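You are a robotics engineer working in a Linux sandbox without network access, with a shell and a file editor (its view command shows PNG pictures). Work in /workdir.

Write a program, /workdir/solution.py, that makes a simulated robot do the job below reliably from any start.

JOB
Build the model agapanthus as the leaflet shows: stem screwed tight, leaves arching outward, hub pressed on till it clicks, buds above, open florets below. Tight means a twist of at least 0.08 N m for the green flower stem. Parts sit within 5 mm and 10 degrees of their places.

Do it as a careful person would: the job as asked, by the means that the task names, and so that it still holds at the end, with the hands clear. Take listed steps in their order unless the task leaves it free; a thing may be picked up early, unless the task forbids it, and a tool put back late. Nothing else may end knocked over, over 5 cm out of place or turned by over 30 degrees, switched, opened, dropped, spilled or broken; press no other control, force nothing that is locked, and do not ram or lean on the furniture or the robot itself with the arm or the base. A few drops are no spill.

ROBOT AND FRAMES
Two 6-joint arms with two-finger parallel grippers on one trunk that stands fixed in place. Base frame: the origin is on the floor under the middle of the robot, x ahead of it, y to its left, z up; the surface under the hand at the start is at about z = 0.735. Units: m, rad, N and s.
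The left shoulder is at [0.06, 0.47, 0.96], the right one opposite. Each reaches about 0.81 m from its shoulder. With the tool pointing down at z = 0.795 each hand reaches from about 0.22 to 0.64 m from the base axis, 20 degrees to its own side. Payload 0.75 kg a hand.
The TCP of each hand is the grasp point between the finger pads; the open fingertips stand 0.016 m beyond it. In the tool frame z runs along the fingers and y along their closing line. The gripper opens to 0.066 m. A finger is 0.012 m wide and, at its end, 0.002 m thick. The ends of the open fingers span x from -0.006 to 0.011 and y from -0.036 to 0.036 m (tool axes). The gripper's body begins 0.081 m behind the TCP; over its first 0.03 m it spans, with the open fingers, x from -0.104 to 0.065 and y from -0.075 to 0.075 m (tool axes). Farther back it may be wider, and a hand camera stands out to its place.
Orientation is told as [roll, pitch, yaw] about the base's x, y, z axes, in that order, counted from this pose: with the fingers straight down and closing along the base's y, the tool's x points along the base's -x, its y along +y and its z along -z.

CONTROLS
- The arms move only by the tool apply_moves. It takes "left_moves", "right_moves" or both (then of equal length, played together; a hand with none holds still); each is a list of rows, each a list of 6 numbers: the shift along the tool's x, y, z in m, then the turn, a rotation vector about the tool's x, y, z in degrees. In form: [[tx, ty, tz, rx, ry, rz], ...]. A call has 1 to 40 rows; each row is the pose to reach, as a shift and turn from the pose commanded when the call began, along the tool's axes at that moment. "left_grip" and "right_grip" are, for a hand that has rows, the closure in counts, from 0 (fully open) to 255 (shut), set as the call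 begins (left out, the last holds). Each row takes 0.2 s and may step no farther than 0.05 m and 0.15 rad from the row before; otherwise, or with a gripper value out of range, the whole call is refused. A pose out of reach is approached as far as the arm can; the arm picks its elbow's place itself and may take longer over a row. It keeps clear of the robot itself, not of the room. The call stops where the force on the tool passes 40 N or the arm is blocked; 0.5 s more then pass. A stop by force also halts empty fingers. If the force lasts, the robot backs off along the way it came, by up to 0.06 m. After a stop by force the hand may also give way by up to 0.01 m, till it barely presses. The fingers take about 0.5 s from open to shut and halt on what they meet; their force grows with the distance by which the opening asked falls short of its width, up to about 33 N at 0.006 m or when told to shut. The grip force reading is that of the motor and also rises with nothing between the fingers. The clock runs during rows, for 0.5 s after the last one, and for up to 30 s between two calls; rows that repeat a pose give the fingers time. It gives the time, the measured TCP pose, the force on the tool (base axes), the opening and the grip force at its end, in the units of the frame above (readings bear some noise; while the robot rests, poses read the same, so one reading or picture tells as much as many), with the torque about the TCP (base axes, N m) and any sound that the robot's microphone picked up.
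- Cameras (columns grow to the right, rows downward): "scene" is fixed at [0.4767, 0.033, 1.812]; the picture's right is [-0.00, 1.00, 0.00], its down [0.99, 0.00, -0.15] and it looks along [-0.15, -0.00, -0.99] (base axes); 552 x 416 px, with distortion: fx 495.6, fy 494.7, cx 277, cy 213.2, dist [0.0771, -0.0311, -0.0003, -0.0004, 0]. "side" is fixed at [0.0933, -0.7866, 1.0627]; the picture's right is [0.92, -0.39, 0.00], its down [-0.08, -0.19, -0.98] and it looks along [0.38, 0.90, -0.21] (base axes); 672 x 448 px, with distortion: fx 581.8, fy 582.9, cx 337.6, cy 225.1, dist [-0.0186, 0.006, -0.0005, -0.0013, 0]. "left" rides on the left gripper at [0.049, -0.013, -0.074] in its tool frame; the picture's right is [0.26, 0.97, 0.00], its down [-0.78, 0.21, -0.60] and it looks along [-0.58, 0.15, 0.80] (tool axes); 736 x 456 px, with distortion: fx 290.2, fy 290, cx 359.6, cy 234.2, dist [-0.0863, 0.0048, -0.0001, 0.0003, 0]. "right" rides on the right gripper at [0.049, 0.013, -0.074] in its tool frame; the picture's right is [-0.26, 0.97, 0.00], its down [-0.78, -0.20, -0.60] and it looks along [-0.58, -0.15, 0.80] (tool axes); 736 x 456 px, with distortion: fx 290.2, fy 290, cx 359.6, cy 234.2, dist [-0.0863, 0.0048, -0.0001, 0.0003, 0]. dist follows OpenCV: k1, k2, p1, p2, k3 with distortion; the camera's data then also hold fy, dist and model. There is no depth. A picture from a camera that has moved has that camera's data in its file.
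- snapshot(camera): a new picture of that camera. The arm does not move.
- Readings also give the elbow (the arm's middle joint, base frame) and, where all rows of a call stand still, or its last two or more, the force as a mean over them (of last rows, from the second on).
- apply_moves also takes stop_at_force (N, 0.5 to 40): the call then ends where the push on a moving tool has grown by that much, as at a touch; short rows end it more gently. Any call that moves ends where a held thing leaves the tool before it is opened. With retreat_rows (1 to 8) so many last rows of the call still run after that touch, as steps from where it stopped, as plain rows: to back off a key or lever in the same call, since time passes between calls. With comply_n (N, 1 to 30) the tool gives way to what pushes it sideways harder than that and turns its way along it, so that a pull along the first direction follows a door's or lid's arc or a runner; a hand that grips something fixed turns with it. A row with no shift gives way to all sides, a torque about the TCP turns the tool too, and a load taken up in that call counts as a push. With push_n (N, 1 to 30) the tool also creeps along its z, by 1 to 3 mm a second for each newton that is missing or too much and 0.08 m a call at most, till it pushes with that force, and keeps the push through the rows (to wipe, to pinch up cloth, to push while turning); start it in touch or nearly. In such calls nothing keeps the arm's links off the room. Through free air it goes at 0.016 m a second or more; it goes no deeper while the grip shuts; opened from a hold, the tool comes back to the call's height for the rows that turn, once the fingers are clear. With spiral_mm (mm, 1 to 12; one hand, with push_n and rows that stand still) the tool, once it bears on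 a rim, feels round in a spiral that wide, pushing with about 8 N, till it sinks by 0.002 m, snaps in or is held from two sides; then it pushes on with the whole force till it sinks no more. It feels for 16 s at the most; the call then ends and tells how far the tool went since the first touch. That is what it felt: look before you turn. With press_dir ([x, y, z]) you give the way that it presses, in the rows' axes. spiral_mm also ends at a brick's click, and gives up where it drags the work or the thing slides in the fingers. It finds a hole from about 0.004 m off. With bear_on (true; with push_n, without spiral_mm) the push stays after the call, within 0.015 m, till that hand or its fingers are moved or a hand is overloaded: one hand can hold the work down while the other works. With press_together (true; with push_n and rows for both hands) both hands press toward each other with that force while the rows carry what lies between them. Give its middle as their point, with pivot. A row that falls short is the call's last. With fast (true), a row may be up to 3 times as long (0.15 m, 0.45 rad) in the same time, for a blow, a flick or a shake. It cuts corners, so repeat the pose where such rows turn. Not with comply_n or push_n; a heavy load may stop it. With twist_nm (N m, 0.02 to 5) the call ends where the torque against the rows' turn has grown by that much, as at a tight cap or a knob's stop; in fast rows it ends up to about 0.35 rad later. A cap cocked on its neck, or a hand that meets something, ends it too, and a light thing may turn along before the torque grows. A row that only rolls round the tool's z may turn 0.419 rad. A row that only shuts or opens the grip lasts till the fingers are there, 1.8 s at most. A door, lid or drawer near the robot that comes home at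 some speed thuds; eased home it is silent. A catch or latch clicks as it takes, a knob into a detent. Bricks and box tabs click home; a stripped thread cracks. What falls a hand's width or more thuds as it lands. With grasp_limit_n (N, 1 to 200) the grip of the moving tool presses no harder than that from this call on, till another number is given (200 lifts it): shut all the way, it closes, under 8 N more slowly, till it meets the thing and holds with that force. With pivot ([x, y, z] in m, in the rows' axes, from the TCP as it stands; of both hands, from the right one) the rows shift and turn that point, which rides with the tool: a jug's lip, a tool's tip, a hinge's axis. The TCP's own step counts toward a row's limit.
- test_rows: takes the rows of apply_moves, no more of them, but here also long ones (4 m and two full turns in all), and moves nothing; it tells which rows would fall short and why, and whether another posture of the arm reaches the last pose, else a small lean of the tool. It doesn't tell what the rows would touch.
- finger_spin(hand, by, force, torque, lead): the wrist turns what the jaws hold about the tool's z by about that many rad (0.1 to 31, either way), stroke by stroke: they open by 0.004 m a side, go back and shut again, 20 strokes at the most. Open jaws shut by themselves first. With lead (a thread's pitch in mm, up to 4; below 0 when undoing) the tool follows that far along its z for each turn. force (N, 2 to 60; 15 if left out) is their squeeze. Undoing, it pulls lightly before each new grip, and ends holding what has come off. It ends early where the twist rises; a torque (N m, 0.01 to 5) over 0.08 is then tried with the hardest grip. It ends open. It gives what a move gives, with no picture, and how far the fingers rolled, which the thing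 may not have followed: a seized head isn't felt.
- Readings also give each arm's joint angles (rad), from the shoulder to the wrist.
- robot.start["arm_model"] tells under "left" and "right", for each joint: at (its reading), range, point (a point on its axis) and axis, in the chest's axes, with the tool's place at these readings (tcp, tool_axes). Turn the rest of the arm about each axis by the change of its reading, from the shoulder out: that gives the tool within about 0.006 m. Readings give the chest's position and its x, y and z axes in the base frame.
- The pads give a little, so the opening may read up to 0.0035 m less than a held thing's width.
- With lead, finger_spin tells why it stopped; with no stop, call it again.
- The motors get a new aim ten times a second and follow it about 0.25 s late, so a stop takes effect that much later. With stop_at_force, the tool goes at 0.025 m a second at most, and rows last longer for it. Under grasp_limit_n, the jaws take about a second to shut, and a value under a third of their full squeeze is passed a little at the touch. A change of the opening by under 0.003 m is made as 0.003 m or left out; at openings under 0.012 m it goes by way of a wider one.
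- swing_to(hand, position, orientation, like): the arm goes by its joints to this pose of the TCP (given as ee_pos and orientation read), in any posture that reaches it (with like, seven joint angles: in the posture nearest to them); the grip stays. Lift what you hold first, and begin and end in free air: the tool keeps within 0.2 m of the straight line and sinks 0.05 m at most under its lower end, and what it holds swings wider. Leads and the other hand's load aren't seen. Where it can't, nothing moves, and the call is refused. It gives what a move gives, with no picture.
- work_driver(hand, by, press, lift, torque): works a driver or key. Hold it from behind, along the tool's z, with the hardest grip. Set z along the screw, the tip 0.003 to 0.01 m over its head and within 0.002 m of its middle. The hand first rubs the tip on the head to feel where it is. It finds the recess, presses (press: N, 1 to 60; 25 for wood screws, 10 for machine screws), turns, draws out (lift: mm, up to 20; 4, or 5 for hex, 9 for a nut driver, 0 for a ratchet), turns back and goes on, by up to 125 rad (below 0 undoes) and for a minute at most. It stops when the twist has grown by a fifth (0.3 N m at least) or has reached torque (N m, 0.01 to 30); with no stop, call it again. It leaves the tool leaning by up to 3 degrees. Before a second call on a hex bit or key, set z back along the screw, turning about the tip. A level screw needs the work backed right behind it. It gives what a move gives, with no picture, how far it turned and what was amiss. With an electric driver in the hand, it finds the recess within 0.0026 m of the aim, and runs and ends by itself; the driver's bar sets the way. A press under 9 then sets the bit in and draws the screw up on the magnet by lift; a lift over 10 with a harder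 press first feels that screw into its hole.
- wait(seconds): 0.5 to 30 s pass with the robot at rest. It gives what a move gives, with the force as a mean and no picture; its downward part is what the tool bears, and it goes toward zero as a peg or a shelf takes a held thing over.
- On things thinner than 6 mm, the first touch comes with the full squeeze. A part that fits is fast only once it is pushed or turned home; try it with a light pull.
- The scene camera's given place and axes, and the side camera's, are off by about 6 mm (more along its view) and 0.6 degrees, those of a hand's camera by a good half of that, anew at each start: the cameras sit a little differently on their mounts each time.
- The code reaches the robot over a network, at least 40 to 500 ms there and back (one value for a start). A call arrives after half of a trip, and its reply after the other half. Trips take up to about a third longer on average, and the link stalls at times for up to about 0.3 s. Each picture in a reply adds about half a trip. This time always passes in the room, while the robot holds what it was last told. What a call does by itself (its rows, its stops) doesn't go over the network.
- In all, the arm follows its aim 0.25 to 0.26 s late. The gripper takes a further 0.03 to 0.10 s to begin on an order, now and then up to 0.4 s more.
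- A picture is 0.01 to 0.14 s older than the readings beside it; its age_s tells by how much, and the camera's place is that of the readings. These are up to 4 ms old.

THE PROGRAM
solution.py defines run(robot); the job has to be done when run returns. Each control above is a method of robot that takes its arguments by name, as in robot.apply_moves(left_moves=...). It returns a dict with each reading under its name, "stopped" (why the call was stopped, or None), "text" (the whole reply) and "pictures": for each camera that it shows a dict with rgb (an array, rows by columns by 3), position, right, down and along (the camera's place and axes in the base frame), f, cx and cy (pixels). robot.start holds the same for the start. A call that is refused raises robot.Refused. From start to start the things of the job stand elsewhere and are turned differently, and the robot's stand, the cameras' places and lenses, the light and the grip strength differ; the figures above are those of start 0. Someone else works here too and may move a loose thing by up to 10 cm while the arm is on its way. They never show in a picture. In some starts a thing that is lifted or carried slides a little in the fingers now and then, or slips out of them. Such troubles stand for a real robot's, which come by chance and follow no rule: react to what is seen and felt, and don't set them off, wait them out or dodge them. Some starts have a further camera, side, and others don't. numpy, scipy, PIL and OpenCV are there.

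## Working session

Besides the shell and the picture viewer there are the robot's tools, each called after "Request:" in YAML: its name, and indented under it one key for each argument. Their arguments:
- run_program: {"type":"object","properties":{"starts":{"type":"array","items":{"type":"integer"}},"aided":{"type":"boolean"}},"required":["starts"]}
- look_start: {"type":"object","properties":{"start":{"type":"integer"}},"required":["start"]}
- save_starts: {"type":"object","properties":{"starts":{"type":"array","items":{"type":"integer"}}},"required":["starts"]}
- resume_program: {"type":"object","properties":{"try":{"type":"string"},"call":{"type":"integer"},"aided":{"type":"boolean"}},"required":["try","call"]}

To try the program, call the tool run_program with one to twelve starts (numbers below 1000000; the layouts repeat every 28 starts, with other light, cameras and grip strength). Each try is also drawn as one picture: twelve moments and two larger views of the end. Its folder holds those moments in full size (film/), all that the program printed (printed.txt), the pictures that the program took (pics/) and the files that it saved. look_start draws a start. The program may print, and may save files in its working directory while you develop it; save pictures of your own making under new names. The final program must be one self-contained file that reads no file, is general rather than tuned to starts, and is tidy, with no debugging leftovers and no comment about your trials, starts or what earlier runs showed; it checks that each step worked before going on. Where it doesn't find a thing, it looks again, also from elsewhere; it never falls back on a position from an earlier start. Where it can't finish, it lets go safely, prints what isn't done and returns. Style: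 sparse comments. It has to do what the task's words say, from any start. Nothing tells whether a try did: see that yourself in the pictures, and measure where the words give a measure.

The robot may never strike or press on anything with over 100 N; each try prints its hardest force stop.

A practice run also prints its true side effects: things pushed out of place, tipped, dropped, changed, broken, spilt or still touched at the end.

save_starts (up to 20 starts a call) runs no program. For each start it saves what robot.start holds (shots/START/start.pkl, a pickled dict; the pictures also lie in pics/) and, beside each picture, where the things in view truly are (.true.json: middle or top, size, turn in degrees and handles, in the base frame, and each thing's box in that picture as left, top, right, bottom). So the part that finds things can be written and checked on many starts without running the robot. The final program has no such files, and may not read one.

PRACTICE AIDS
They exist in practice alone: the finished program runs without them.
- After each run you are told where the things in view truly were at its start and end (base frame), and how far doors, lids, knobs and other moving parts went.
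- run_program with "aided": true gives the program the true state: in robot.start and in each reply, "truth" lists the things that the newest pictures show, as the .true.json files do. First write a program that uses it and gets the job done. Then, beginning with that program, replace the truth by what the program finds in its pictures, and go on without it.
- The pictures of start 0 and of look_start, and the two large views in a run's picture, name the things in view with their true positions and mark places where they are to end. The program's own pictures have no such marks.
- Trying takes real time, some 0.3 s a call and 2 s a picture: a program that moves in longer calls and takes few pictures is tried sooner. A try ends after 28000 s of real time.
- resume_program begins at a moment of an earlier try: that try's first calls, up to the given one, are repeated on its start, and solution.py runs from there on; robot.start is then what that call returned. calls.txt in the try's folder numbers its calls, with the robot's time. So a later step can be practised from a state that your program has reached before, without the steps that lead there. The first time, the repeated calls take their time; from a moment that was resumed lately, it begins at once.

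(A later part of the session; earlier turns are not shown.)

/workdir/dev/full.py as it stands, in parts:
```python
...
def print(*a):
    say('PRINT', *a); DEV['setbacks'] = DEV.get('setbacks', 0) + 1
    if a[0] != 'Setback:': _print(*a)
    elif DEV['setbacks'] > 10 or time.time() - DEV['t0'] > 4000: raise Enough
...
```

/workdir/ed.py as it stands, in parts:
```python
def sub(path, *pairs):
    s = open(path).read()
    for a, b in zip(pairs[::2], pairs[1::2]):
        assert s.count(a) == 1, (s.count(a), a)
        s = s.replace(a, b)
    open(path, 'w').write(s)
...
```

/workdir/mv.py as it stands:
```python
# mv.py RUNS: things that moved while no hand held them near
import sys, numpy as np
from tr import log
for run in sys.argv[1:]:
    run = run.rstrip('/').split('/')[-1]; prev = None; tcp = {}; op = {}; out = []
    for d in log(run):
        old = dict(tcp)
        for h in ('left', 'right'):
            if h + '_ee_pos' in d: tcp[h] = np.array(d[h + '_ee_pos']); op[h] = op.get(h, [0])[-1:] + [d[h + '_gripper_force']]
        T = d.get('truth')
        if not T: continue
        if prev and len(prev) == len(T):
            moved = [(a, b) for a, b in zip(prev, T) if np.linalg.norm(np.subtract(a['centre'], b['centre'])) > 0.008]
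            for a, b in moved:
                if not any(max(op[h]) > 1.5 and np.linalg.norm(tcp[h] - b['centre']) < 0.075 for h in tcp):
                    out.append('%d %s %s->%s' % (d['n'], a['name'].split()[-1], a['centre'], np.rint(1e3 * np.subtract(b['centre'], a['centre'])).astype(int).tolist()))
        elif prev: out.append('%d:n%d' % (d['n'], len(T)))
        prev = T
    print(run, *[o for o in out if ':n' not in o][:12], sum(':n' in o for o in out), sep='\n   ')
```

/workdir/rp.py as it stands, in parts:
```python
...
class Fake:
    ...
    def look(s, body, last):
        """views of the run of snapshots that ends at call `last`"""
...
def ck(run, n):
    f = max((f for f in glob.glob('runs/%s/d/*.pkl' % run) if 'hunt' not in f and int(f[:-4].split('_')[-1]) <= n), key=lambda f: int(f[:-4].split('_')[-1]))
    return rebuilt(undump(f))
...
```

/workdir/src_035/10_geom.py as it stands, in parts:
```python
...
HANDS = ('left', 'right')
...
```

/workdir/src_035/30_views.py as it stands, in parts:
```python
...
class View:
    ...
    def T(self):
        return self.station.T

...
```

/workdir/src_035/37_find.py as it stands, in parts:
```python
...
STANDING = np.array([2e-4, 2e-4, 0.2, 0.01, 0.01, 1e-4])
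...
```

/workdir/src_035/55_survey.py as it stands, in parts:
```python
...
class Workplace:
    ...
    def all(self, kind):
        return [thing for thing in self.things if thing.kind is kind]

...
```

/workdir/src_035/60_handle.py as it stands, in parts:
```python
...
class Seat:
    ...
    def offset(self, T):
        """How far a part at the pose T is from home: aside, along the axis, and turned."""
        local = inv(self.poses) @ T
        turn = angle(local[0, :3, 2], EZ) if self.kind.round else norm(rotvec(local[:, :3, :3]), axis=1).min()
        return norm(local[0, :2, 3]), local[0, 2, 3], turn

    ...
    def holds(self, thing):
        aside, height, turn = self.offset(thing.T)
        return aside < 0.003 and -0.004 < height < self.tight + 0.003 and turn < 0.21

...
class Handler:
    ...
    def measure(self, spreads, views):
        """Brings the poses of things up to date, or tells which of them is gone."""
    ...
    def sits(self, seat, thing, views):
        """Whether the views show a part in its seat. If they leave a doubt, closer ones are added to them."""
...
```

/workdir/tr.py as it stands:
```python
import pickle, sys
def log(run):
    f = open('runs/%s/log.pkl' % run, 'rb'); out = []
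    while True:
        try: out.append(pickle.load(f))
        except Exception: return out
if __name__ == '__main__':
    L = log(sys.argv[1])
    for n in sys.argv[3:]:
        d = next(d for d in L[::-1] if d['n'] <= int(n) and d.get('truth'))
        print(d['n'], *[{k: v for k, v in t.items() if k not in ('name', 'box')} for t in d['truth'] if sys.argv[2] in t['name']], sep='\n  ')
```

```bash
cd /workdir && cat src/70_task.py && cat t51.py && cat t36.py && cat fin.py
```

```text
# ----------------------------------------------------------------- the job

ORDER = (STEM, LEAF, HUB, BUD, FLORET)


    """A part that is needed is nowhere to be found."""


class Builder:
    """Goes through the leaflet's steps, and checks and mends the work as it goes."""

    def __init__(self, place):
        self.place, self.body, self.arms = place, place.body, place.arms
        self.handler = Handler(place)
        self.planner = self.handler.planner
        self.plinth, stem, hub = map(place.one, (PLINTH, STEM, HUB))
        in_line_with_a_leaf = spin(np.radians(np.arange(0, 360, 18)))
        self.seats = [
            Seat(STEM, self.plinth, ON_STUD, 0.0111, tight=0.0036),
            *[Seat(LEAF, self.plinth, slot @ shift(-0.0146 * EZ), 0.016, play=0.06) for slot in SLOTS],
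            Seat(HUB, stem, ON_SPIGOT @ in_line_with_a_leaf, 0.011, tight=0.001),
            *[Seat(kind, hub, tube @ shift(0.0137 * EZ), 0.0133, play=0.11)
              for kind, tubes in ((BUD, BUD_TUBES), (FLORET, FLORET_TUBES)) for tube in tubes]]
        self.fasteners, self.fastened, self.site = {STEM: self.screw, HUB: self.press}, set(), np.zeros(3)

    def done(self, seat):
        return seat.part and (seat.kind not in self.fasteners or seat in self.fastened)

    def vacate(self, seat):
        for other in self.seats:
            if other.part and other.base is seat.part:
                self.vacate(other)
        self.place.forget(seat.part)
        seat.vacate()

    def loose(self, *kinds):
        return [thing for thing in self.place.things if thing.kind in kinds and thing not in self.plinth.stack]

    def model_at(self, T, kinds=ORDER):
        """Points on the finished model, if its plinth had the pose T."""
        bases = {PLINTH: [T], STEM: [T @ ON_STUD], HUB: T @ ON_STUD @ ON_SPIGOT @ spin(np.radians([0, 36]))}
        return cloud_of([(seat.kind.mesh, base @ seat.local[0]) for seat in self.seats if seat.kind in kinds for base in bases[seat.base.kind]])

    def sites(self, movable):
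        """Moves that bring the plinth within reach and clear of the rest, best first, each with the parts in its way."""
        bench, T = self.place.one(BENCH), self.plinth.T
        moves = grid(np.arange(-24, 10), np.arange(-20, 21), (0,)) / 100
        spots, ways = T[:3, 3] + moves, np.linspace(0, moves @ T[:3, :2], 16, axis=1)

        def hindrance(things):
            gaps = cKDTree(carry(inv(T), cloud_of(standing(things)))[::3, :2]).query(ways, p=np.inf)[0] - 0.055
            return gaps.min(1) < np.minimum(gaps[:, 0] - 0.001, 0.012), 4 * ramp(gaps[:, -1], 0.11, 0) ** 2

        by_the_rack, other = (norm(spots[:, :2] - shoulder(hand)[:2], axis=1)
                              for hand in sorted(HANDS, key=lambda hand: norm(shoulder(hand) - self.place.one(RACK).centre)))
        near, far = np.sort([by_the_rack, other], 0)
        to_leaflet = -carry(inv(bench.T), spots)[:, 0]
        blocked, costs = hindrance(set(self.place.things) - {bench, *self.plinth.stack, *movable})
        costs += (4 * norm(moves, axis=1) + 0.5 * moves.any(1) + 12 * ramp(near, 0.5, 0.6) ** 2 + 20 * (near > 0.545)
                  + 3 * ramp(far, 0.6, 0.8) ** 2 + 2 * ramp(by_the_rack, 0.54, 0.62) + 4 * ramp(spots[:, 0], 0.37, 0.48) ** 2
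                  + 3 * ramp(to_leaflet, 0.25, 0.12) ** 2 + ramp(to_leaflet, 0.22, 0.27))
        in_the_way = {}
        for thing in movable:
            in_the_way[thing], crowding = hindrance([thing])
            costs += np.minimum(crowding + 9 * in_the_way[thing], 5 if thing.kind is HUB else 2)
        for k in np.argsort(costs):
            if not blocked[k] and to_leaflet[k] < 0.265:
                yield moves[k], [thing for thing in movable if in_the_way[thing][k]]

    def arrange(self):
        """Slides the plinth to where the hands can work all round it, and lays aside the parts that it would hem in."""
        if norm(self.plinth.T[:3, 3] - self.site) < 0.03:
            return
        movable = [thing for thing in self.loose(*ORDER) if not (thing.holder or at_home(thing)) and self.planner.takings(thing)]
        handle, grips = (self.seats[0].part, COLLAR) if self.seats[0].part else (self.plinth, STUD)
        for move, in_the_way in itertools.islice(self.sites(movable), 0, 40, 4):
            if (visits := self.planner.takings(handle, grips, np.linspace(0, move, 4)[1:], self.plinth.stack)) or not move.any():
                break
        else:
            raise Blocked('the plinth cannot be brought within reach')
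        track = shift(np.linspace(0, move, 4)) @ self.plinth.T
        for thing in movable:
            if thing in in_the_way or not self.planner.takings(thing, more=[self.model_at(track[-1], (STEM, *ORDER[:ORDER.index(thing.kind)]))]):
                self.handler.take(thing, self.planner.taking(thing))
                self.handler.put_down(self.arms[thing.holder], [self.model_at(track[-1]), *carry(track, PLINTH.mesh.skin)])
                self.place.review()
        if move.any():
            arm, grip = visits[0].arm, visits[0].grip
            self.handler.approach(arm, handle, grip)
            self.handler.close(arm, handle, grip)
            self.plinth.move(shift(arm.drag(move)) @ self.plinth.T)
            self.handler.release(arm)
            self.handler.measure({self.plinth: STANDING}, self.body.look(arm.hand))
        self.site = self.plinth.T[:3, 3]

    def screw(self, seat):
        """Runs the stem down by its shaft till the fingers slip, then tightens it by its wider collar."""
        stem, handler = seat.part, self.handler
        visit = self.planner.taking(stem, SHAFT)
        arm, heights, twists = visit.arm, [np.inf, np.inf], [0]
        handler.watch(arm, stem.T, visit.postures[::2])
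        handler.approach(arm, stem, visit.grip)
        arm.hold = visit.grip
        while True:
            arm.grip(visit.grip.opening)
            arm.roll(-2.8 - SIDE[arm.hand] * arm.q[5], seat.T[:3, 3])
            handler.measure({stem: LOOSE, self.plinth: STANDING}, self.body.look(*HANDS))
            heights.append(seat.offset(stem.T)[1])
            if not seat.holds(stem):
                raise Lost(stem)
            if heights[-1] > heights[-3] - 0.0005 or heights[-1] < 0.0007 and np.mean(twists) > 0.08:
                break
            arm.reach(pose(arm.tool[:3, :3], carry(seat.T @ visit.grip.tool, PAD) + heights[-1] * EZ) @ shift(-PAD), 0.0015)
            handler.close(arm, stem, visit.grip)
            centre, twists = carry(arm.tool, PAD), []
            for _ in range(4):
                arm.roll(1.4, centre, force=-EZ)
                twists.append(-arm.torque @ arm.tool[:3, 2])
        handler.release(arm)
        if heights[-1] > 0.001:
            raise Failure('the stem does not run down its thread')
        visit = self.planner.taking(stem, COLLAR)
        handler.approach(visit.arm, stem, visit.grip)
        handler.close(visit.arm, stem, visit.grip)
        for tool in stem.T @ spin(-np.arange(0.1, 0.45, 0.1)) @ inv(stem.T) @ visit.arm.tool:
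            visit.arm.step(tool)
        handler.release(visit.arm)
        stem.move(seat.T)

    def press(self, seat):
        """Pushes on the top of the hub with shut fingers, harder and harder, till it clicks."""
        hub, visit = seat.part, self.planner.taking(seat.part, CROWN)
        arm = visit.arm
        self.handler.watch(arm, hub.T @ shift(0.03 * EZ), visit.postures)
        self.handler.approach(arm, hub, visit.grip, self.body.look(arm.other.hand), short=0.004)
        arm.hold = visit.grip
        for force in (3, 8, 13, 17, 21, 25, 29):
            arm.step(hub.T @ visit.grip.tool, 0.002, force=-force * EZ)
            if self.body.clicked:
                break
        self.handler.release(arm)
        if not self.body.clicked:
            raise Failure('the hub did not click')

    def lay_aside(self, unless=None):
        for arm in self.arms.values():
            if arm.load and arm.load.kind is not unless:
                self.handler.put_down(arm, [self.model_at(self.plinth.T)])
                self.place.review()

    def fetch(self, seat):
        """Brings a part to a seat: the one in hand, one that is in the seat's way, or else the handiest."""
        loose = self.loose(seat.kind)
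        if not loose:
            raise Failure('no %s is at hand' % seat.name)
        loose = [thing for thing in loose if thing.holder] or [thing for thing in loose if norm(seat.offset(thing.T)[:2]) < 0.02] or loose
        thing, step = self.planner.plan(loose, seat)
        if step:
            self.handler.bring(thing, seat, step)
            return thing
        if not loose[0].holder:
            self.unblock(self.place.rng.choice(loose))
        raise Blocked('no %s could be brought to its seat' % seat.name)

    def unblock(self, thing):
        """Picks up a part that is of no use as it lies, or else one that is in its way, or else pushes it along."""
        for part in sorted(self.loose(*ORDER), key=lambda part: norm(part.centre - thing.centre)):
            if norm(part.centre - thing.centre) < 0.06 and not at_home(part) and (visits := self.planner.takings(part)):
                return self.handler.take(part, visits[0])
        if not at_home(thing):
            self.handler.shove(thing)

    def install(self, seat):
        searches = itertools.count()
        while not (seat.part or self.loose(seat.kind)):
            if next(searches) == 3:
                raise Gone
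            self.place.review()
        for other in self.seats:
            for thing in self.loose(other.kind):
                if not other.part and not thing.holder and other.base in self.plinth.stack and other.holds(thing):
                    other.fill(thing)
        self.lay_aside(unless=None if seat.part else seat.kind)
        self.arrange()
        if not seat.part:
            self.fastened.discard(seat)
            self.body.clicked = False
            seat.fill(self.fetch(seat))
        if not self.done(seat):
            self.fasteners[seat.kind](seat)
            self.fastened.add(seat)

    def inspect(self):
        """Looks at the model from both sides, and frees the seats whose parts don't sit in them."""
        centres, views = np.array([thing.centre for thing in self.plinth.stack]), []
        for arm in self.arms.values():
            for _ in range(0 if arm.load else 2):
                views += self.place.peek(arm, (centres.min(0) + centres.max(0)) / 2, (0.26, 0.34), 0.3, [view.T for view in views])
        if len(views) < 2:
            raise Blocked('the model cannot be looked at')
        self.handler.measure({self.plinth: STANDING}, views)
        for seat in self.seats:
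            if seat.part and not self.handler.sits(seat, seat.part, views):
                self.vacate(seat)
        if self.place.lost:
            self.place.review()

    def free_hands(self):
        """Opens and draws back hands that have lost their load or were closed on something else."""
        for arm in self.arms.values():
            thing = arm.load
            if arm.hold and (not thing or arm.opening < SHUT):
                self.handler.release(arm)
                if thing:
                    self.place.forget(thing)

    def recover(self, troubles):
        self.body.call('wait', seconds=1.0)
        self.free_hands()
        *earlier, trouble = troubles
        doubted = [trouble.thing] if isinstance(trouble, Lost) and not trouble.thing.holder else []
        if isinstance(trouble, Blocked) or sum(str(other) == str(trouble) for other in earlier) % 2:
            self.lay_aside()
        if doubted or self.place.missing():
            self.place.review(doubted)
            self.inspect()

    def persist(self, step, *arguments, tries=6):
        """Tries a step till it works, putting things right in between."""
        troubles = []
        while len(troubles) < tries:
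            try:
                if troubles:
                    self.recover(troubles)
                return step(*arguments)
            except Failure as failure:
                print('Setback:', failure)
                troubles.append(failure.with_traceback(None))
        with suppress(Failure):
            self.free_hands()

    def due(self):
        """The unfinished seats of the leaflet's earliest unfinished step: the upright ones first, then from far to near."""
        seats = [seat for seat in self.seats if not self.done(seat)]
        return sorted((seat for seat in seats if seat.kind is seats[0].kind), key=lambda seat: (seat.T[2, 2] < 0.95, -seat.T[0, 3]))

    def build(self):
        rounds = Counter()
        while (seats := self.due()) and rounds[seats[0].kind] < 4:
            rounds[seats[0].kind] += 1
            for seat in seats:
                if all(self.done(other) for other in self.seats if ORDER.index(other.kind) < ORDER.index(seat.kind)):
                    self.persist(self.install, seat)
            self.persist(self.inspect, tries=3)

    def finish(self):
        for arm in self.arms.values():
            with suppress(Failure):
                if arm.load:
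                    self.handler.put_down(arm)
        for arm in [*self.arms.values()] * 2:
            with suppress(Failure):
                self.place.park(arm)
        undone = [seat.name for seat in self.seats if not self.done(seat)]
        print('Not done: ' + ', '.join(undone) if undone else 'The agapanthus is built.')


def run(robot):
    try:
        place = Workplace(Body(robot))
        place.survey()
        builder = Builder(place)
    except Failure as failure:
        print('Nothing is built:', failure)
        return
    with suppress(Gone):
        builder.build()
    builder.finish()
from rp import *
R = {}
for run in sys.argv[1:]:
    run = run.split('/')[-1]; F=Fake(run); n=max(F.L); b=ck(run,n)
    if not all(s.part for s in b.seats): continue
    S=[k for k in F.L if F.L[k]['call']=='snapshot' and F.L[k]['args']['camera'] in HANDS][-4:]
    views=[w for k in S for w in F.look(b.body,k)]
    b.handler.measure({b.plinth: STANDING}, views)
    for seat in b.seats:
        t=seat.part; rests=seat.rests()
        if seat.play: t.T=rests[Colours(views,[o for o in b.place.things if o is not t]).likeness(t.kind,rests,views).argmax()]
        s=settle(b.place.rig,t,views,b.place.things,np.r_[[.04]*3,[0.002]*3] if seat.play else SEATED,(6,4,3,3,2))
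        d=norm(carry(rests,t.kind.centre)-t.centre,axis=1).min()*1e3
        if s>.55:
            R.setdefault(seat.name,[]).append(d)
            if d>1.6: print(run,seat.name,round(d,1),round(s,2),(np.array(seat.offset(t.T))*[1e3,1e3,57.3]).round(1))
for k in R: print(k,len(R[k]),np.percentile(R[k],[50,90,98,100]).round(1))
from rp import *
run=sys.argv[1]; F=Fake(run); n=max(F.L); b=ck(run,n)
S=[k for k in F.L if F.L[k]['call']=='snapshot' and F.L[k]['args']['camera'] in HANDS][-4:]
views=[w for k in S for w in F.look(b.body,k)]
b.place.close_ups=lambda *a,**k: []
b.handler.measure({b.plinth: STANDING}, views)
for seat in b.seats:
    if seat.part: t=time.time(); print(seat.name,b.handler.sits(seat,seat.part,views),(np.array(seat.offset(seat.part.T))*[1e3,1e3,57.3]).round(1),round(time.time()-t,1))
# final truth of runs: each flower's distance along its socket, aside, and tilt
import sys, numpy as np
from tr import log
for run in sys.argv[1:]:
    run = run.rstrip('/').split('/')[-1]
    T = next(d['truth'] for d in log(run)[::-1] if d.get('truth'))
    P = next(np.array(t['centre']) for t in T if 'plinth' in t['name']); C = np.r_[P[:2], 0.9365]
    out = []
    for name in ('bud', 'floret', 'leaf'):
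        out.append(name + ' ' + ' '.join('%.0f/%d' % (1e3 * np.linalg.norm((t['centre'] - C)[:2 if name == 'leaf' else 3]), t['tilt']) for t in T if name in t['name'] and 'leaflet' not in t['name']))
    print(run, *out)
```

```bash
cd /workdir && cat > t52.py <<'E'
from rp import *
R = {}
for run in sys.argv[1:]:
    run = run.split('/')[-1]; F=Fake(run); n=max(F.L); b=ck(run,n)
    if not all(s.part for s in b.seats): continue
    S=[k for k in F.L if F.L[k]['call']=='snapshot' and F.L[k]['args']['camera'] in HANDS][-4:]
    views=[w for k in S for w in F.look(b.body,k)]
    b.place.close_ups=lambda *a,**k: []
    b.handler.measure({b.plinth: STANDING}, views)
    for seat in b.seats:
        ok=b.handler.sits(seat,seat.part,views); o=np.array(seat.offset(seat.part.T))*[1e3,1e3,57.3]
        R.setdefault(seat.name,[]).append(o)
        if not ok or o[2]>7.6: print(run,seat.name,ok,o.round(1))
for k in R: print(k,len(R[k]),np.percentile(R[k],[50,90,98,100],axis=0).T.round(1).tolist())
E
time OMP_NUM_THREADS=1 python t52.py runs/034_* runs/035_* 2>&1 | tail -40
```

```text
034_start16 floret False [0.7 0.  6.3]
034_start2 bud False [0.7 0.  6.3]
034_start3 floret False [0.7 0.  6.3]
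035_start17 bud True [0.3 1.2 8.3]
035_start17 floret True [0.6 0.8 8.2]
035_start18 floret True [0.6 0.1 9.7]
035_start18 floret False [0.7 0.  6.3]
035_start20 floret True [ 0.7 -0.1  7.7]
stem 15 [[0.1, 0.2, 0.2, 0.2], [-0.6, -0.3, -0.2, -0.2], [0.2, 0.3, 1.5, 1.9]]
leaf 60 [[0.4, 0.5, 0.6, 0.6], [-0.0, 0.1, 0.2, 0.2], [3.7, 4.0, 4.6, 4.6]]
hub 15 [[0.2, 0.6, 0.8, 0.9], [0.7, 0.8, 1.0, 1.0], [0.7, 2.1, 2.5, 2.6]]
bud 90 [[0.7, 0.9, 1.2, 1.7], [-0.1, 0.1, 0.5, 1.2], [6.3, 7.0, 7.4, 8.3]]
floret 75 [[0.7, 0.9, 1.0, 1.5], [-0.1, 0.0, 0.5, 0.8], [6.5, 7.3, 8.0, 9.7]]
real	0m30.898s
user	0m30.389s
sys	0m0.460s
```

```bash
cd /workdir && cat > e_.py <<'E'
from ed import *
sub('src/60_handle.py', "self.tight + 0.003 and turn < 0.21", "self.tight + 0.003 and turn < (0.155 if self.play else 0.21)")
E
python e_.py && python build.py log full && python mv.py runs/035_* 2>&1 | tail -40; grep -h "PRINT" runs/035_*/trace.txt
```

```text
035_start17
   82 plinth [0.485, 0.054, 0.761]->[-93, -34, 0]
   802 floret [0.43, 0.489, 0.745]->[-57, 15, 28]
   874 floret [0.388, -0.021, 0.958]->[-6, -7, -168]
   875 floret [0.382, -0.028, 0.79]->[105, -93, -43]
   0
035_start18
   0
035_start19
   0
035_start20
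   0
035_start21
   0
035_start22
   0
035_start23
   0
035_start24
   0
[84 t216 w249 c24] PRINT Setback: the plinth is not where it should be
[970 t1514 w2440 c143] PRINT Setback: the floret is not where it should be
[1160 t1915 w3082 c186] PRINT The agapanthus is built.
[476 t821 w1199 c54] PRINT Setback: the leaf could not be got into a fitting hold
[1267 t2080 w3459 c163] PRINT The agapanthus is built.
[1119 t1660 w2698 c155] PRINT The agapanthus is built.
[1140 t1792 w3021 c147] PRINT The agapanthus is built.
[703 t1025 w1522 c91] PRINT Setback: the bud could not be got into a fitting hold
[1133 t1701 w2816 c175] PRINT The agapanthus is built.
[1110 t1827 w3042 c174] PRINT The agapanthus is built.
[389 t682 w989 c46] PRINT Setback: the leaf does not go into its seat
[1269 t2012 w3407 c172] PRINT The agapanthus is built.
[487 t820 w1143 c58] PRINT Setback: the hub did not click
[1070 t1670 w2739 c145] PRINT The agapanthus is built.
```

Request:
run_program:
  starts: [25,26,27,30,38,39,41,42]
  aided: true

```text
start 25: the program ran to its end; ended at 1504 s after 1018 calls; force stops 0; side effects: none; picture: runs/036_start25/film.png
truly, at the start (base frame, m): stone plinth middle [0.467, 0.042, 0.761], turned -77.0 degrees; strap leaf middle [0.375, -0.252, 0.786], turned -90.0 degrees; strap leaf middle [0.425, -0.252, 0.786], turned -90.0 degrees; strap leaf middle [0.475, -0.252, 0.786], turned -90.0 degrees; strap leaf middle [0.525, -0.252, 0.786], turned -90.0 degrees; purple bud middle [0.38, 0.448, 0.778], turned -90.0 degrees; purple bud middle [0.38, 0.383, 0.778], turned -90.0 degrees; purple bud middle [0.38, 0.318, 0.778], turned -90.0 degrees; purple bud middle [0.38, 0.253, 0.778], turned -90.0 degrees; purple bud middle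 [0.45, 0.448, 0.778], turned -90.0 degrees; purple bud middle [0.45, 0.382, 0.778], turned -90.0 degrees; open blue floret middle [0.325, 0.375, 0.745], turned 175.0 degrees; open blue floret middle [0.303, 0.099, 0.745], turned 61.0 degrees; open blue floret middle [0.373, 0.155, 0.745], turned -124.0 degrees; open blue floret middle [0.383, 0.513, 0.745], turned -78.0 degrees; open blue floret middle [0.68, 0.362, 0.745], turned -176.0 degrees
truly, at the end (base frame, m): stone plinth middle [0.359, -0.065, 0.761], turned -90.0 degrees; strap leaf middle [0.36, -0.134, 0.804], turned -90.0 degrees; strap leaf middle [0.36, 0.005, 0.804], turned 90.0 degrees; strap leaf middle [0.29, -0.065, 0.804], turned -180.0 degrees; strap leaf middle [0.429, -0.064, 0.804], turned 0.0 degrees; purple bud middle [0.342, -0.04, 0.979], turned -140.0 degrees; purple bud middle [0.331, -0.075, 0.98], turned 144.0 degrees; purple bud middle [0.362, -0.094, 0.98], turned -171.0 degrees; purple bud middle [0.375, -0.04, 0.98], turned -140.0 degrees; purple bud middle [0.386, -0.076, 0.98], turned -123.0 degrees; purple bud middle [0.356, -0.064, 0.989], turned 136.0 degrees; open blue floret middle [0.361, -0.019, 0.959], turned 61.0 degrees; open blue floret middle [0.404, -0.051, 0.958], turned -13.0 degrees; open blue floret middle [0.387, -0.102, 0.958], turned -145.0 degrees; open blue floret middle [0.333, -0.103, 0.958], turned 84.0 degrees; open blue floret middle [0.315, -0.05, 0.958], turned 54.0 degrees
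The agapanthus is built.

start 26: the program ran to its end; ended at 2151 s after 1371 calls; force stops 0; side effects: none; picture: runs/036_start26/film.png
truly, at the start (base frame, m): stone plinth middle [0.49, 0.06, 0.761], turned -104.0 degrees; strap leaf middle [0.375, -0.252, 0.786], turned -90.0 degrees; strap leaf middle [0.425, -0.252, 0.786], turned -90.0 degrees; strap leaf middle [0.475, -0.252, 0.786], turned -90.0 degrees; strap leaf middle [0.525, -0.252, 0.786], turned -90.0 degrees; purple bud middle [0.38, 0.448, 0.778], turned -90.0 degrees; purple bud middle [0.38, 0.383, 0.778], turned -90.0 degrees; purple bud middle [0.38, 0.318, 0.778], turned -90.0 degrees; purple bud middle [0.38, 0.253, 0.778], turned -90.0 degrees; purple bud middle [0.45, 0.448, 0.778], turned -90.0 degrees; purple bud middle [0.45, 0.382, 0.778], turned -90.0 degrees; open blue floret middle [0.587, 0.338, 0.745], turned 130.0 degrees; open blue floret middle [0.335, 0.045, 0.745], turned 139.0 degrees; open blue floret middle [0.632, 0.462, 0.745], turned 128.0 degrees; open blue floret middle [0.297, 0.248, 0.745], turned 11.0 degrees; open blue floret middle [0.57, 0.199, 0.745], turned -56.0 degrees
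truly, at the end (base frame, m): stone plinth middle [0.35, 0.059, 0.761], turned -112.0 degrees; strap leaf middle [0.376, 0.123, 0.804], turned 68.0 degrees; strap leaf middle [0.324, -0.005, 0.804], turned -112.0 degrees; strap leaf middle [0.286, 0.085, 0.804], turned 158.0 degrees; strap leaf middle [0.414, 0.033, 0.804], turned -22.0 degrees; purple bud middle [0.324, 0.042, 0.979], turned 118.0 degrees; purple bud middle [0.326, 0.075, 0.98], turned -121.0 degrees; purple bud middle [0.362, 0.087, 0.979], turned -94.0 degrees; purple bud middle [0.359, 0.03, 0.979], turned 11.0 degrees; purple bud middle [0.38, 0.056, 0.98], turned 110.0 degrees; purple bud middle [0.347, 0.057, 0.989], turned -165.0 degrees; open blue floret middle [0.304, 0.062, 0.958], turned -99.0 degrees; open blue floret middle [0.332, 0.016, 0.958], turned 31.0 degrees; open blue floret middle [0.337, 0.103, 0.959], turned 69.0 degrees; open blue floret middle [0.389, 0.084, 0.958], turned -17.0 degrees; open blue floret middle [0.386, 0.03, 0.958], turned 33.0 degrees
The agapanthus is built.

start 27: the program ran to its end; ended at 2211 s after 1346 calls; force stops 0; side effects: none; picture: runs/036_start27/film.png
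truly, at the start (base frame, m): stone plinth middle [0.497, 0.144, 0.761], turned -88.0 degrees; strap leaf middle [0.38, -0.095, 0.786], turned -121.0 degrees; strap leaf middle [0.423, -0.12, 0.786], turned -121.0 degrees; strap leaf middle [0.466, -0.146, 0.786], turned -121.0 degrees; strap leaf middle [0.509, -0.171, 0.786], turned -121.0 degrees; purple bud middle [0.38, 0.548, 0.778], turned -90.0 degrees; purple bud middle [0.38, 0.483, 0.778], turned -90.0 degrees; purple bud middle [0.38, 0.418, 0.778], turned -90.0 degrees; purple bud middle [0.38, 0.353, 0.778], turned -90.0 degrees; purple bud middle [0.45, 0.548, 0.778], turned -90.0 degrees; purple bud middle [0.45, 0.483, 0.778], turned -90.0 degrees; open blue floret middle [0.566, 0.595, 0.745], turned 89.0 degrees; open blue floret middle [0.395, 0.174, 0.745], turned -175.0 degrees; open blue floret middle [0.504, 0.26, 0.745], turned 90.0 degrees; open blue floret middle [0.315, 0.523, 0.745], turned -11.0 degrees; open blue floret middle [0.332, 0.214, 0.745], turned -101.0 degrees
truly, at the end (base frame, m): stone plinth middle [0.36, 0.193, 0.761], turned -88.0 degrees; strap leaf middle [0.429, 0.195, 0.804], turned 2.0 degrees; strap leaf middle [0.291, 0.19, 0.804], turned -178.0 degrees; strap leaf middle [0.362, 0.124, 0.804], turned -88.0 degrees; strap leaf middle [0.358, 0.262, 0.804], turned 92.0 degrees; purple bud middle [0.337, 0.211, 0.98], turned -161.0 degrees; purple bud middle [0.338, 0.172, 0.98], turned -170.0 degrees; purple bud middle [0.368, 0.165, 0.98], turned 163.0 degrees; purple bud middle [0.367, 0.222, 0.979], turned -50.0 degrees; purple bud middle [0.39, 0.196, 0.979], turned -162.0 degrees; purple bud middle [0.364, 0.193, 0.989], turned -133.0 degrees;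 open blue floret middle [0.396, 0.221, 0.958], turned 3.0 degrees; open blue floret middle [0.343, 0.236, 0.958], turned 141.0 degrees; open blue floret middle [0.347, 0.148, 0.958], turned 44.0 degrees; open blue floret middle [0.399, 0.168, 0.958], turned 71.0 degrees; open blue floret middle [0.314, 0.191, 0.958], turned -119.0 degrees
The agapanthus is built.

start 30: the program ran to its end; ended at 1866 s after 1133 calls; force stops 0; side effects: none; picture: runs/036_start30/film.png
truly, at the start (base frame, m): stone plinth middle [0.399, 0.139, 0.761], turned -73.0 degrees; strap leaf middle [0.325, -0.152, 0.786], turned -90.0 degrees; strap leaf middle [0.375, -0.152, 0.786], turned -90.0 degrees; strap leaf middle [0.425, -0.152, 0.786], turned -90.0 degrees; strap leaf middle [0.475, -0.152, 0.786], turned -90.0 degrees; purple bud middle [0.33, 0.548, 0.778], turned -90.0 degrees; purple bud middle [0.33, 0.483, 0.778], turned -90.0 degrees; purple bud middle [0.33, 0.418, 0.778], turned -90.0 degrees; purple bud middle [0.33, 0.353, 0.778], turned -90.0 degrees; purple bud middle [0.4, 0.548, 0.778], turned -90.0 degrees; purple bud middle [0.4, 0.483, 0.778], turned -90.0 degrees; open blue floret middle [0.257, 0.234, 0.745], turned 12.0 degrees; open blue floret middle [0.517, -0.005, 0.745], turned -170.0 degrees; open blue floret middle [0.652, 0.454, 0.745], turned -58.0 degrees; open blue floret middle [0.326, 0.615, 0.745], turned -61.0 degrees; open blue floret middle [0.424, 0.298, 0.745], turned 59.0 degrees
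truly, at the end (base frame, m): stone plinth middle [0.306, 0.14, 0.761], turned -71.0 degrees; strap leaf middle [0.371, 0.163, 0.804], turned 19.0 degrees; strap leaf middle [0.283, 0.205, 0.804], turned 109.0 degrees; strap leaf middle [0.241, 0.117, 0.804], turned -161.0 degrees; strap leaf middle [0.329, 0.074, 0.804], turned -71.0 degrees; purple bud middle [0.281, 0.154, 0.98], turned -148.0 degrees; purple bud middle [0.317, 0.166, 0.98], turned -145.0 degrees; purple bud middle [0.303, 0.14, 0.989], turned -120.0 degrees; purple bud middle [0.283, 0.12, 0.979], turned -158.0 degrees; purple bud middle [0.318, 0.112, 0.98], turned 55.0 degrees; purple bud middle [0.336, 0.138, 0.98], turned 127.0 degrees; open blue floret middle [0.345, 0.115, 0.958], turned 40.0 degrees; open blue floret middle [0.294, 0.095, 0.958], turned 125.0 degrees; open blue floret middle [0.29, 0.183, 0.958], turned 34.0 degrees; open blue floret middle [0.26, 0.136, 0.959], turned 97.0 degrees; open blue floret middle [0.343, 0.17, 0.958], turned -40.0 degrees
The agapanthus is built.

start 38: the program ran to its end; ended at 2180 s after 1266 calls; force stops 3, the hardest at 42 N; side effects: none; picture: runs/036_start38/film.png
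truly, at the start (base frame, m): stone plinth middle [0.444, 0.013, 0.761], turned -91.0 degrees; strap leaf middle [0.325, -0.308, 0.786], turned -84.0 degrees; strap leaf middle [0.375, -0.303, 0.786], turned -84.0 degrees; strap leaf middle [0.425, -0.298, 0.786], turned -84.0 degrees; strap leaf middle [0.475, -0.293, 0.786], turned -84.0 degrees; purple bud middle [0.33, 0.398, 0.778], turned -90.0 degrees; purple bud middle [0.33, 0.333, 0.778], turned -90.0 degrees; purple bud middle [0.33, 0.268, 0.778], turned -90.0 degrees; purple bud middle [0.33, 0.203, 0.778], turned -90.0 degrees; purple bud middle [0.4, 0.398, 0.778], turned -90.0 degrees; purple bud middle [0.4, 0.333, 0.778], turned -90.0 degrees; open blue floret middle [0.234, 0.227, 0.745], turned -7.0 degrees; open blue floret middle [0.373, 0.149, 0.745], turned -59.0 degrees; open blue floret middle [0.299, 0.503, 0.737], turned 76.0 degrees; open blue floret middle [0.505, 0.205, 0.745], turned 15.0 degrees; open blue floret middle [0.615, 0.344, 0.745], turned -99.0 degrees
truly, at the end (base frame, m): stone plinth middle [0.347, -0.065, 0.761], turned -92.0 degrees; strap leaf middle [0.416, -0.067, 0.804], turned -2.0 degrees; strap leaf middle [0.348, 0.004, 0.804], turned 88.0 degrees; strap leaf middle [0.344, -0.134, 0.804], turned -92.0 degrees; strap leaf middle [0.278, -0.066, 0.804], turned 178.0 degrees; purple bud middle [0.329, -0.041, 0.98], turned -150.0 degrees; purple bud middle [0.318, -0.07, 0.98], turned 167.0 degrees; purple bud middle [0.344, -0.095, 0.979], turned -180.0 degrees; purple bud middle [0.366, -0.041, 0.979], turned -157.0 degrees; purple bud middle [0.344, -0.068, 0.989], turned -63.0 degrees; purple bud middle [0.374, -0.078, 0.98], turned -77.0 degrees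; open blue floret middle [0.35, -0.019, 0.958], turned 57.0 degrees; open blue floret middle [0.392, -0.054, 0.958], turned -16.0 degrees; open blue floret middle [0.318, -0.102, 0.958], turned 140.0 degrees; open blue floret middle [0.304, -0.047, 0.958], turned 55.0 degrees; open blue floret middle [0.373, -0.104, 0.958], turned -27.0 degrees
The agapanthus is built.

start 39: the program ran to its end; ended at 1929 s after 1124 calls; force stops 0; side effects: none; picture: runs/036_start39/film.png
truly, at the start (base frame, m): stone plinth middle [0.498, 0.19, 0.761], turned -82.0 degrees; strap leaf middle [0.377, -0.132, 0.786], turned -89.0 degrees; strap leaf middle [0.427, -0.131, 0.786], turned -89.0 degrees; strap leaf middle [0.477, -0.131, 0.786], turned -89.0 degrees; strap leaf middle [0.527, -0.13, 0.786], turned -89.0 degrees; purple bud middle [0.38, 0.548, 0.778], turned -90.0 degrees; purple bud middle [0.38, 0.483, 0.778], turned -90.0 degrees; purple bud middle [0.38, 0.418, 0.778], turned -90.0 degrees; purple bud middle [0.38, 0.353, 0.778], turned -90.0 degrees; purple bud middle [0.45, 0.548, 0.778], turned -90.0 degrees; purple bud middle [0.45, 0.482, 0.778], turned -90.0 degrees; open blue floret middle [0.281, 0.163, 0.743], turned 86.0 degrees; open blue floret middle [0.542, 0.043, 0.745], turned -108.0 degrees; open blue floret middle [0.613, 0.496, 0.745], turned 19.0 degrees; open blue floret middle [0.671, 0.581, 0.745], turned -106.0 degrees; open blue floret middle [0.34, 0.558, 0.745], turned 168.0 degrees
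truly, at the end (base frame, m): stone plinth middle [0.381, 0.188, 0.761], turned -82.0 degrees; strap leaf middle [0.449, 0.196, 0.804], turned 8.0 degrees; strap leaf middle [0.389, 0.119, 0.804], turned -82.0 degrees; strap leaf middle [0.372, 0.256, 0.804], turned 98.0 degrees; strap leaf middle [0.312, 0.178, 0.804], turned -172.0 degrees; purple bud middle [0.352, 0.181, 0.98], turned 175.0 degrees; purple bud middle [0.402, 0.209, 0.979], turned 159.0 degrees; purple bud middle [0.366, 0.214, 0.979], turned -92.0 degrees; purple bud middle [0.375, 0.158, 0.979], turned -114.0 degrees; purple bud middle [0.407, 0.175, 0.98], turned 2.0 degrees; purple bud middle [0.381, 0.191, 0.989], turned -128.0 degrees; open blue floret middle [0.427, 0.194, 0.958], turned -23.0 degrees; open blue floret middle [0.388, 0.234, 0.958], turned 154.0 degrees; open blue floret middle [0.401, 0.146, 0.958], turned 164.0 degrees; open blue floret middle [0.348, 0.155, 0.958], turned 118.0 degrees; open blue floret middle [0.34, 0.209, 0.958], turned -130.0 degrees
The agapanthus is built.

start 41: the program ran to its end; ended at 991 s after 532 calls; force stops 0; side effects: none; picture: runs/036_start41/film.png
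truly, at the start (base frame, m): stone plinth middle [0.496, 0.077, 0.761], turned -104.0 degrees; strap leaf middle [0.375, -0.252, 0.786], turned -90.0 degrees; strap leaf middle [0.425, -0.252, 0.786], turned -90.0 degrees; strap leaf middle [0.475, -0.252, 0.786], turned -90.0 degrees; strap leaf middle [0.525, -0.252, 0.786], turned -90.0 degrees; purple bud middle [0.38, 0.448, 0.778], turned -90.0 degrees; purple bud middle [0.38, 0.383, 0.778], turned -90.0 degrees; purple bud middle [0.38, 0.318, 0.778], turned -90.0 degrees; purple bud middle [0.38, 0.253, 0.778], turned -90.0 degrees; purple bud middle [0.45, 0.448, 0.778], turned -90.0 degrees; purple bud middle [0.45, 0.383, 0.778], turned -90.0 degrees; open blue floret middle [0.347, 0.139, 0.745], turned -41.0 degrees; open blue floret middle [0.433, -0.088, 0.745], turned 141.0 degrees; open blue floret middle [0.44, 0.501, 0.745], turned -100.0 degrees; open blue floret middle [0.323, 0.286, 0.745], turned -136.0 degrees; open blue floret middle [0.668, 0.404, 0.745], turned 19.0 degrees
truly, at the end (base frame, m): stone plinth middle [0.386, 0.091, 0.761], turned -94.0 degrees; strap leaf middle [0.455, 0.086, 0.804], turned -4.0 degrees; strap leaf middle [0.39, 0.16, 0.804], turned 86.0 degrees; strap leaf middle [0.381, 0.022, 0.804], turned -94.0 degrees; strap leaf middle [0.538, 0.009, 0.768], turned -8.0 degrees; purple bud middle [0.38, 0.448, 0.778], turned -90.0 degrees; purple bud middle [0.38, 0.383, 0.778], turned -90.0 degrees; purple bud middle [0.38, 0.318, 0.778], turned -90.0 degrees; purple bud middle [0.38, 0.253, 0.778], turned -90.0 degrees; purple bud middle [0.45, 0.448, 0.778], turned -90.0 degrees; purple bud middle [0.45, 0.383, 0.778], turned -90.0 degrees; open blue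 floret middle [0.465, 0.302, 0.77], turned 64.0 degrees; open blue floret middle [0.433, -0.088, 0.745], turned 141.0 degrees; open blue floret middle [0.44, 0.501, 0.745], turned -100.0 degrees; open blue floret middle [0.323, 0.286, 0.745], turned -136.0 degrees; open blue floret middle [0.668, 0.404, 0.745], turned 19.0 degrees
DEV STOP

start 42: the program ran to its end; ended at 0 s after 0 calls; force stops 0; side effects: none; picture: runs/036_start42/film.png
truly, at the start (base frame, m): stone plinth middle [0.465, 0.096, 0.761], turned -84.0 degrees; strap leaf middle [0.373, -0.197, 0.786], turned -92.0 degrees; strap leaf middle [0.423, -0.199, 0.786], turned -92.0 degrees; strap leaf middle [0.473, -0.201, 0.786], turned -92.0 degrees; strap leaf middle [0.522, -0.203, 0.786], turned -92.0 degrees; purple bud middle [0.38, 0.498, 0.778], turned -90.0 degrees; purple bud middle [0.38, 0.433, 0.778], turned -90.0 degrees; purple bud middle [0.38, 0.368, 0.778], turned -90.0 degrees; purple bud middle [0.38, 0.303, 0.778], turned -90.0 degrees; purple bud middle [0.45, 0.498, 0.778], turned -90.0 degrees; purple bud middle [0.45, 0.433, 0.778], turned -90.0 degrees; open blue floret middle [0.323, 0.135, 0.745], turned 158.0 degrees; open blue floret middle [0.329, 0.416, 0.745], turned -39.0 degrees; open blue floret middle [0.712, 0.435, 0.745], turned -87.0 degrees; open blue floret middle [0.583, 0.465, 0.745], turned 180.0 degrees; open blue floret middle [0.556, 0.361, 0.745], turned 177.0 degrees
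truly, at the end (base frame, m): stone plinth middle [0.465, 0.096, 0.761], turned -84.0 degrees; strap leaf middle [0.373, -0.197, 0.786], turned -92.0 degrees; strap leaf middle [0.423, -0.199, 0.786], turned -92.0 degrees; strap leaf middle [0.473, -0.201, 0.786], turned -92.0 degrees; strap leaf middle [0.522, -0.203, 0.786], turned -92.0 degrees; purple bud middle [0.38, 0.498, 0.778], turned -90.0 degrees; purple bud middle [0.38, 0.433, 0.778], turned -90.0 degrees; purple bud middle [0.38, 0.368, 0.778], turned -90.0 degrees; purple bud middle [0.38, 0.303, 0.778], turned -90.0 degrees; purple bud middle [0.45, 0.498, 0.778], turned -90.0 degrees; purple bud middle [0.45, 0.433, 0.778], turned -90.0 degrees; open blue floret middle [0.323, 0.135, 0.745], turned 158.0 degrees; open blue floret middle [0.329, 0.416, 0.745], turned -39.0 degrees; open blue floret middle [0.712, 0.435, 0.745], turned -87.0 degrees; open blue floret middle [0.583, 0.465, 0.745], turned 180.0 degrees; open blue floret middle [0.556, 0.361, 0.745], turned 177.0 degrees
Nothing is built: no free way for the left arm
```

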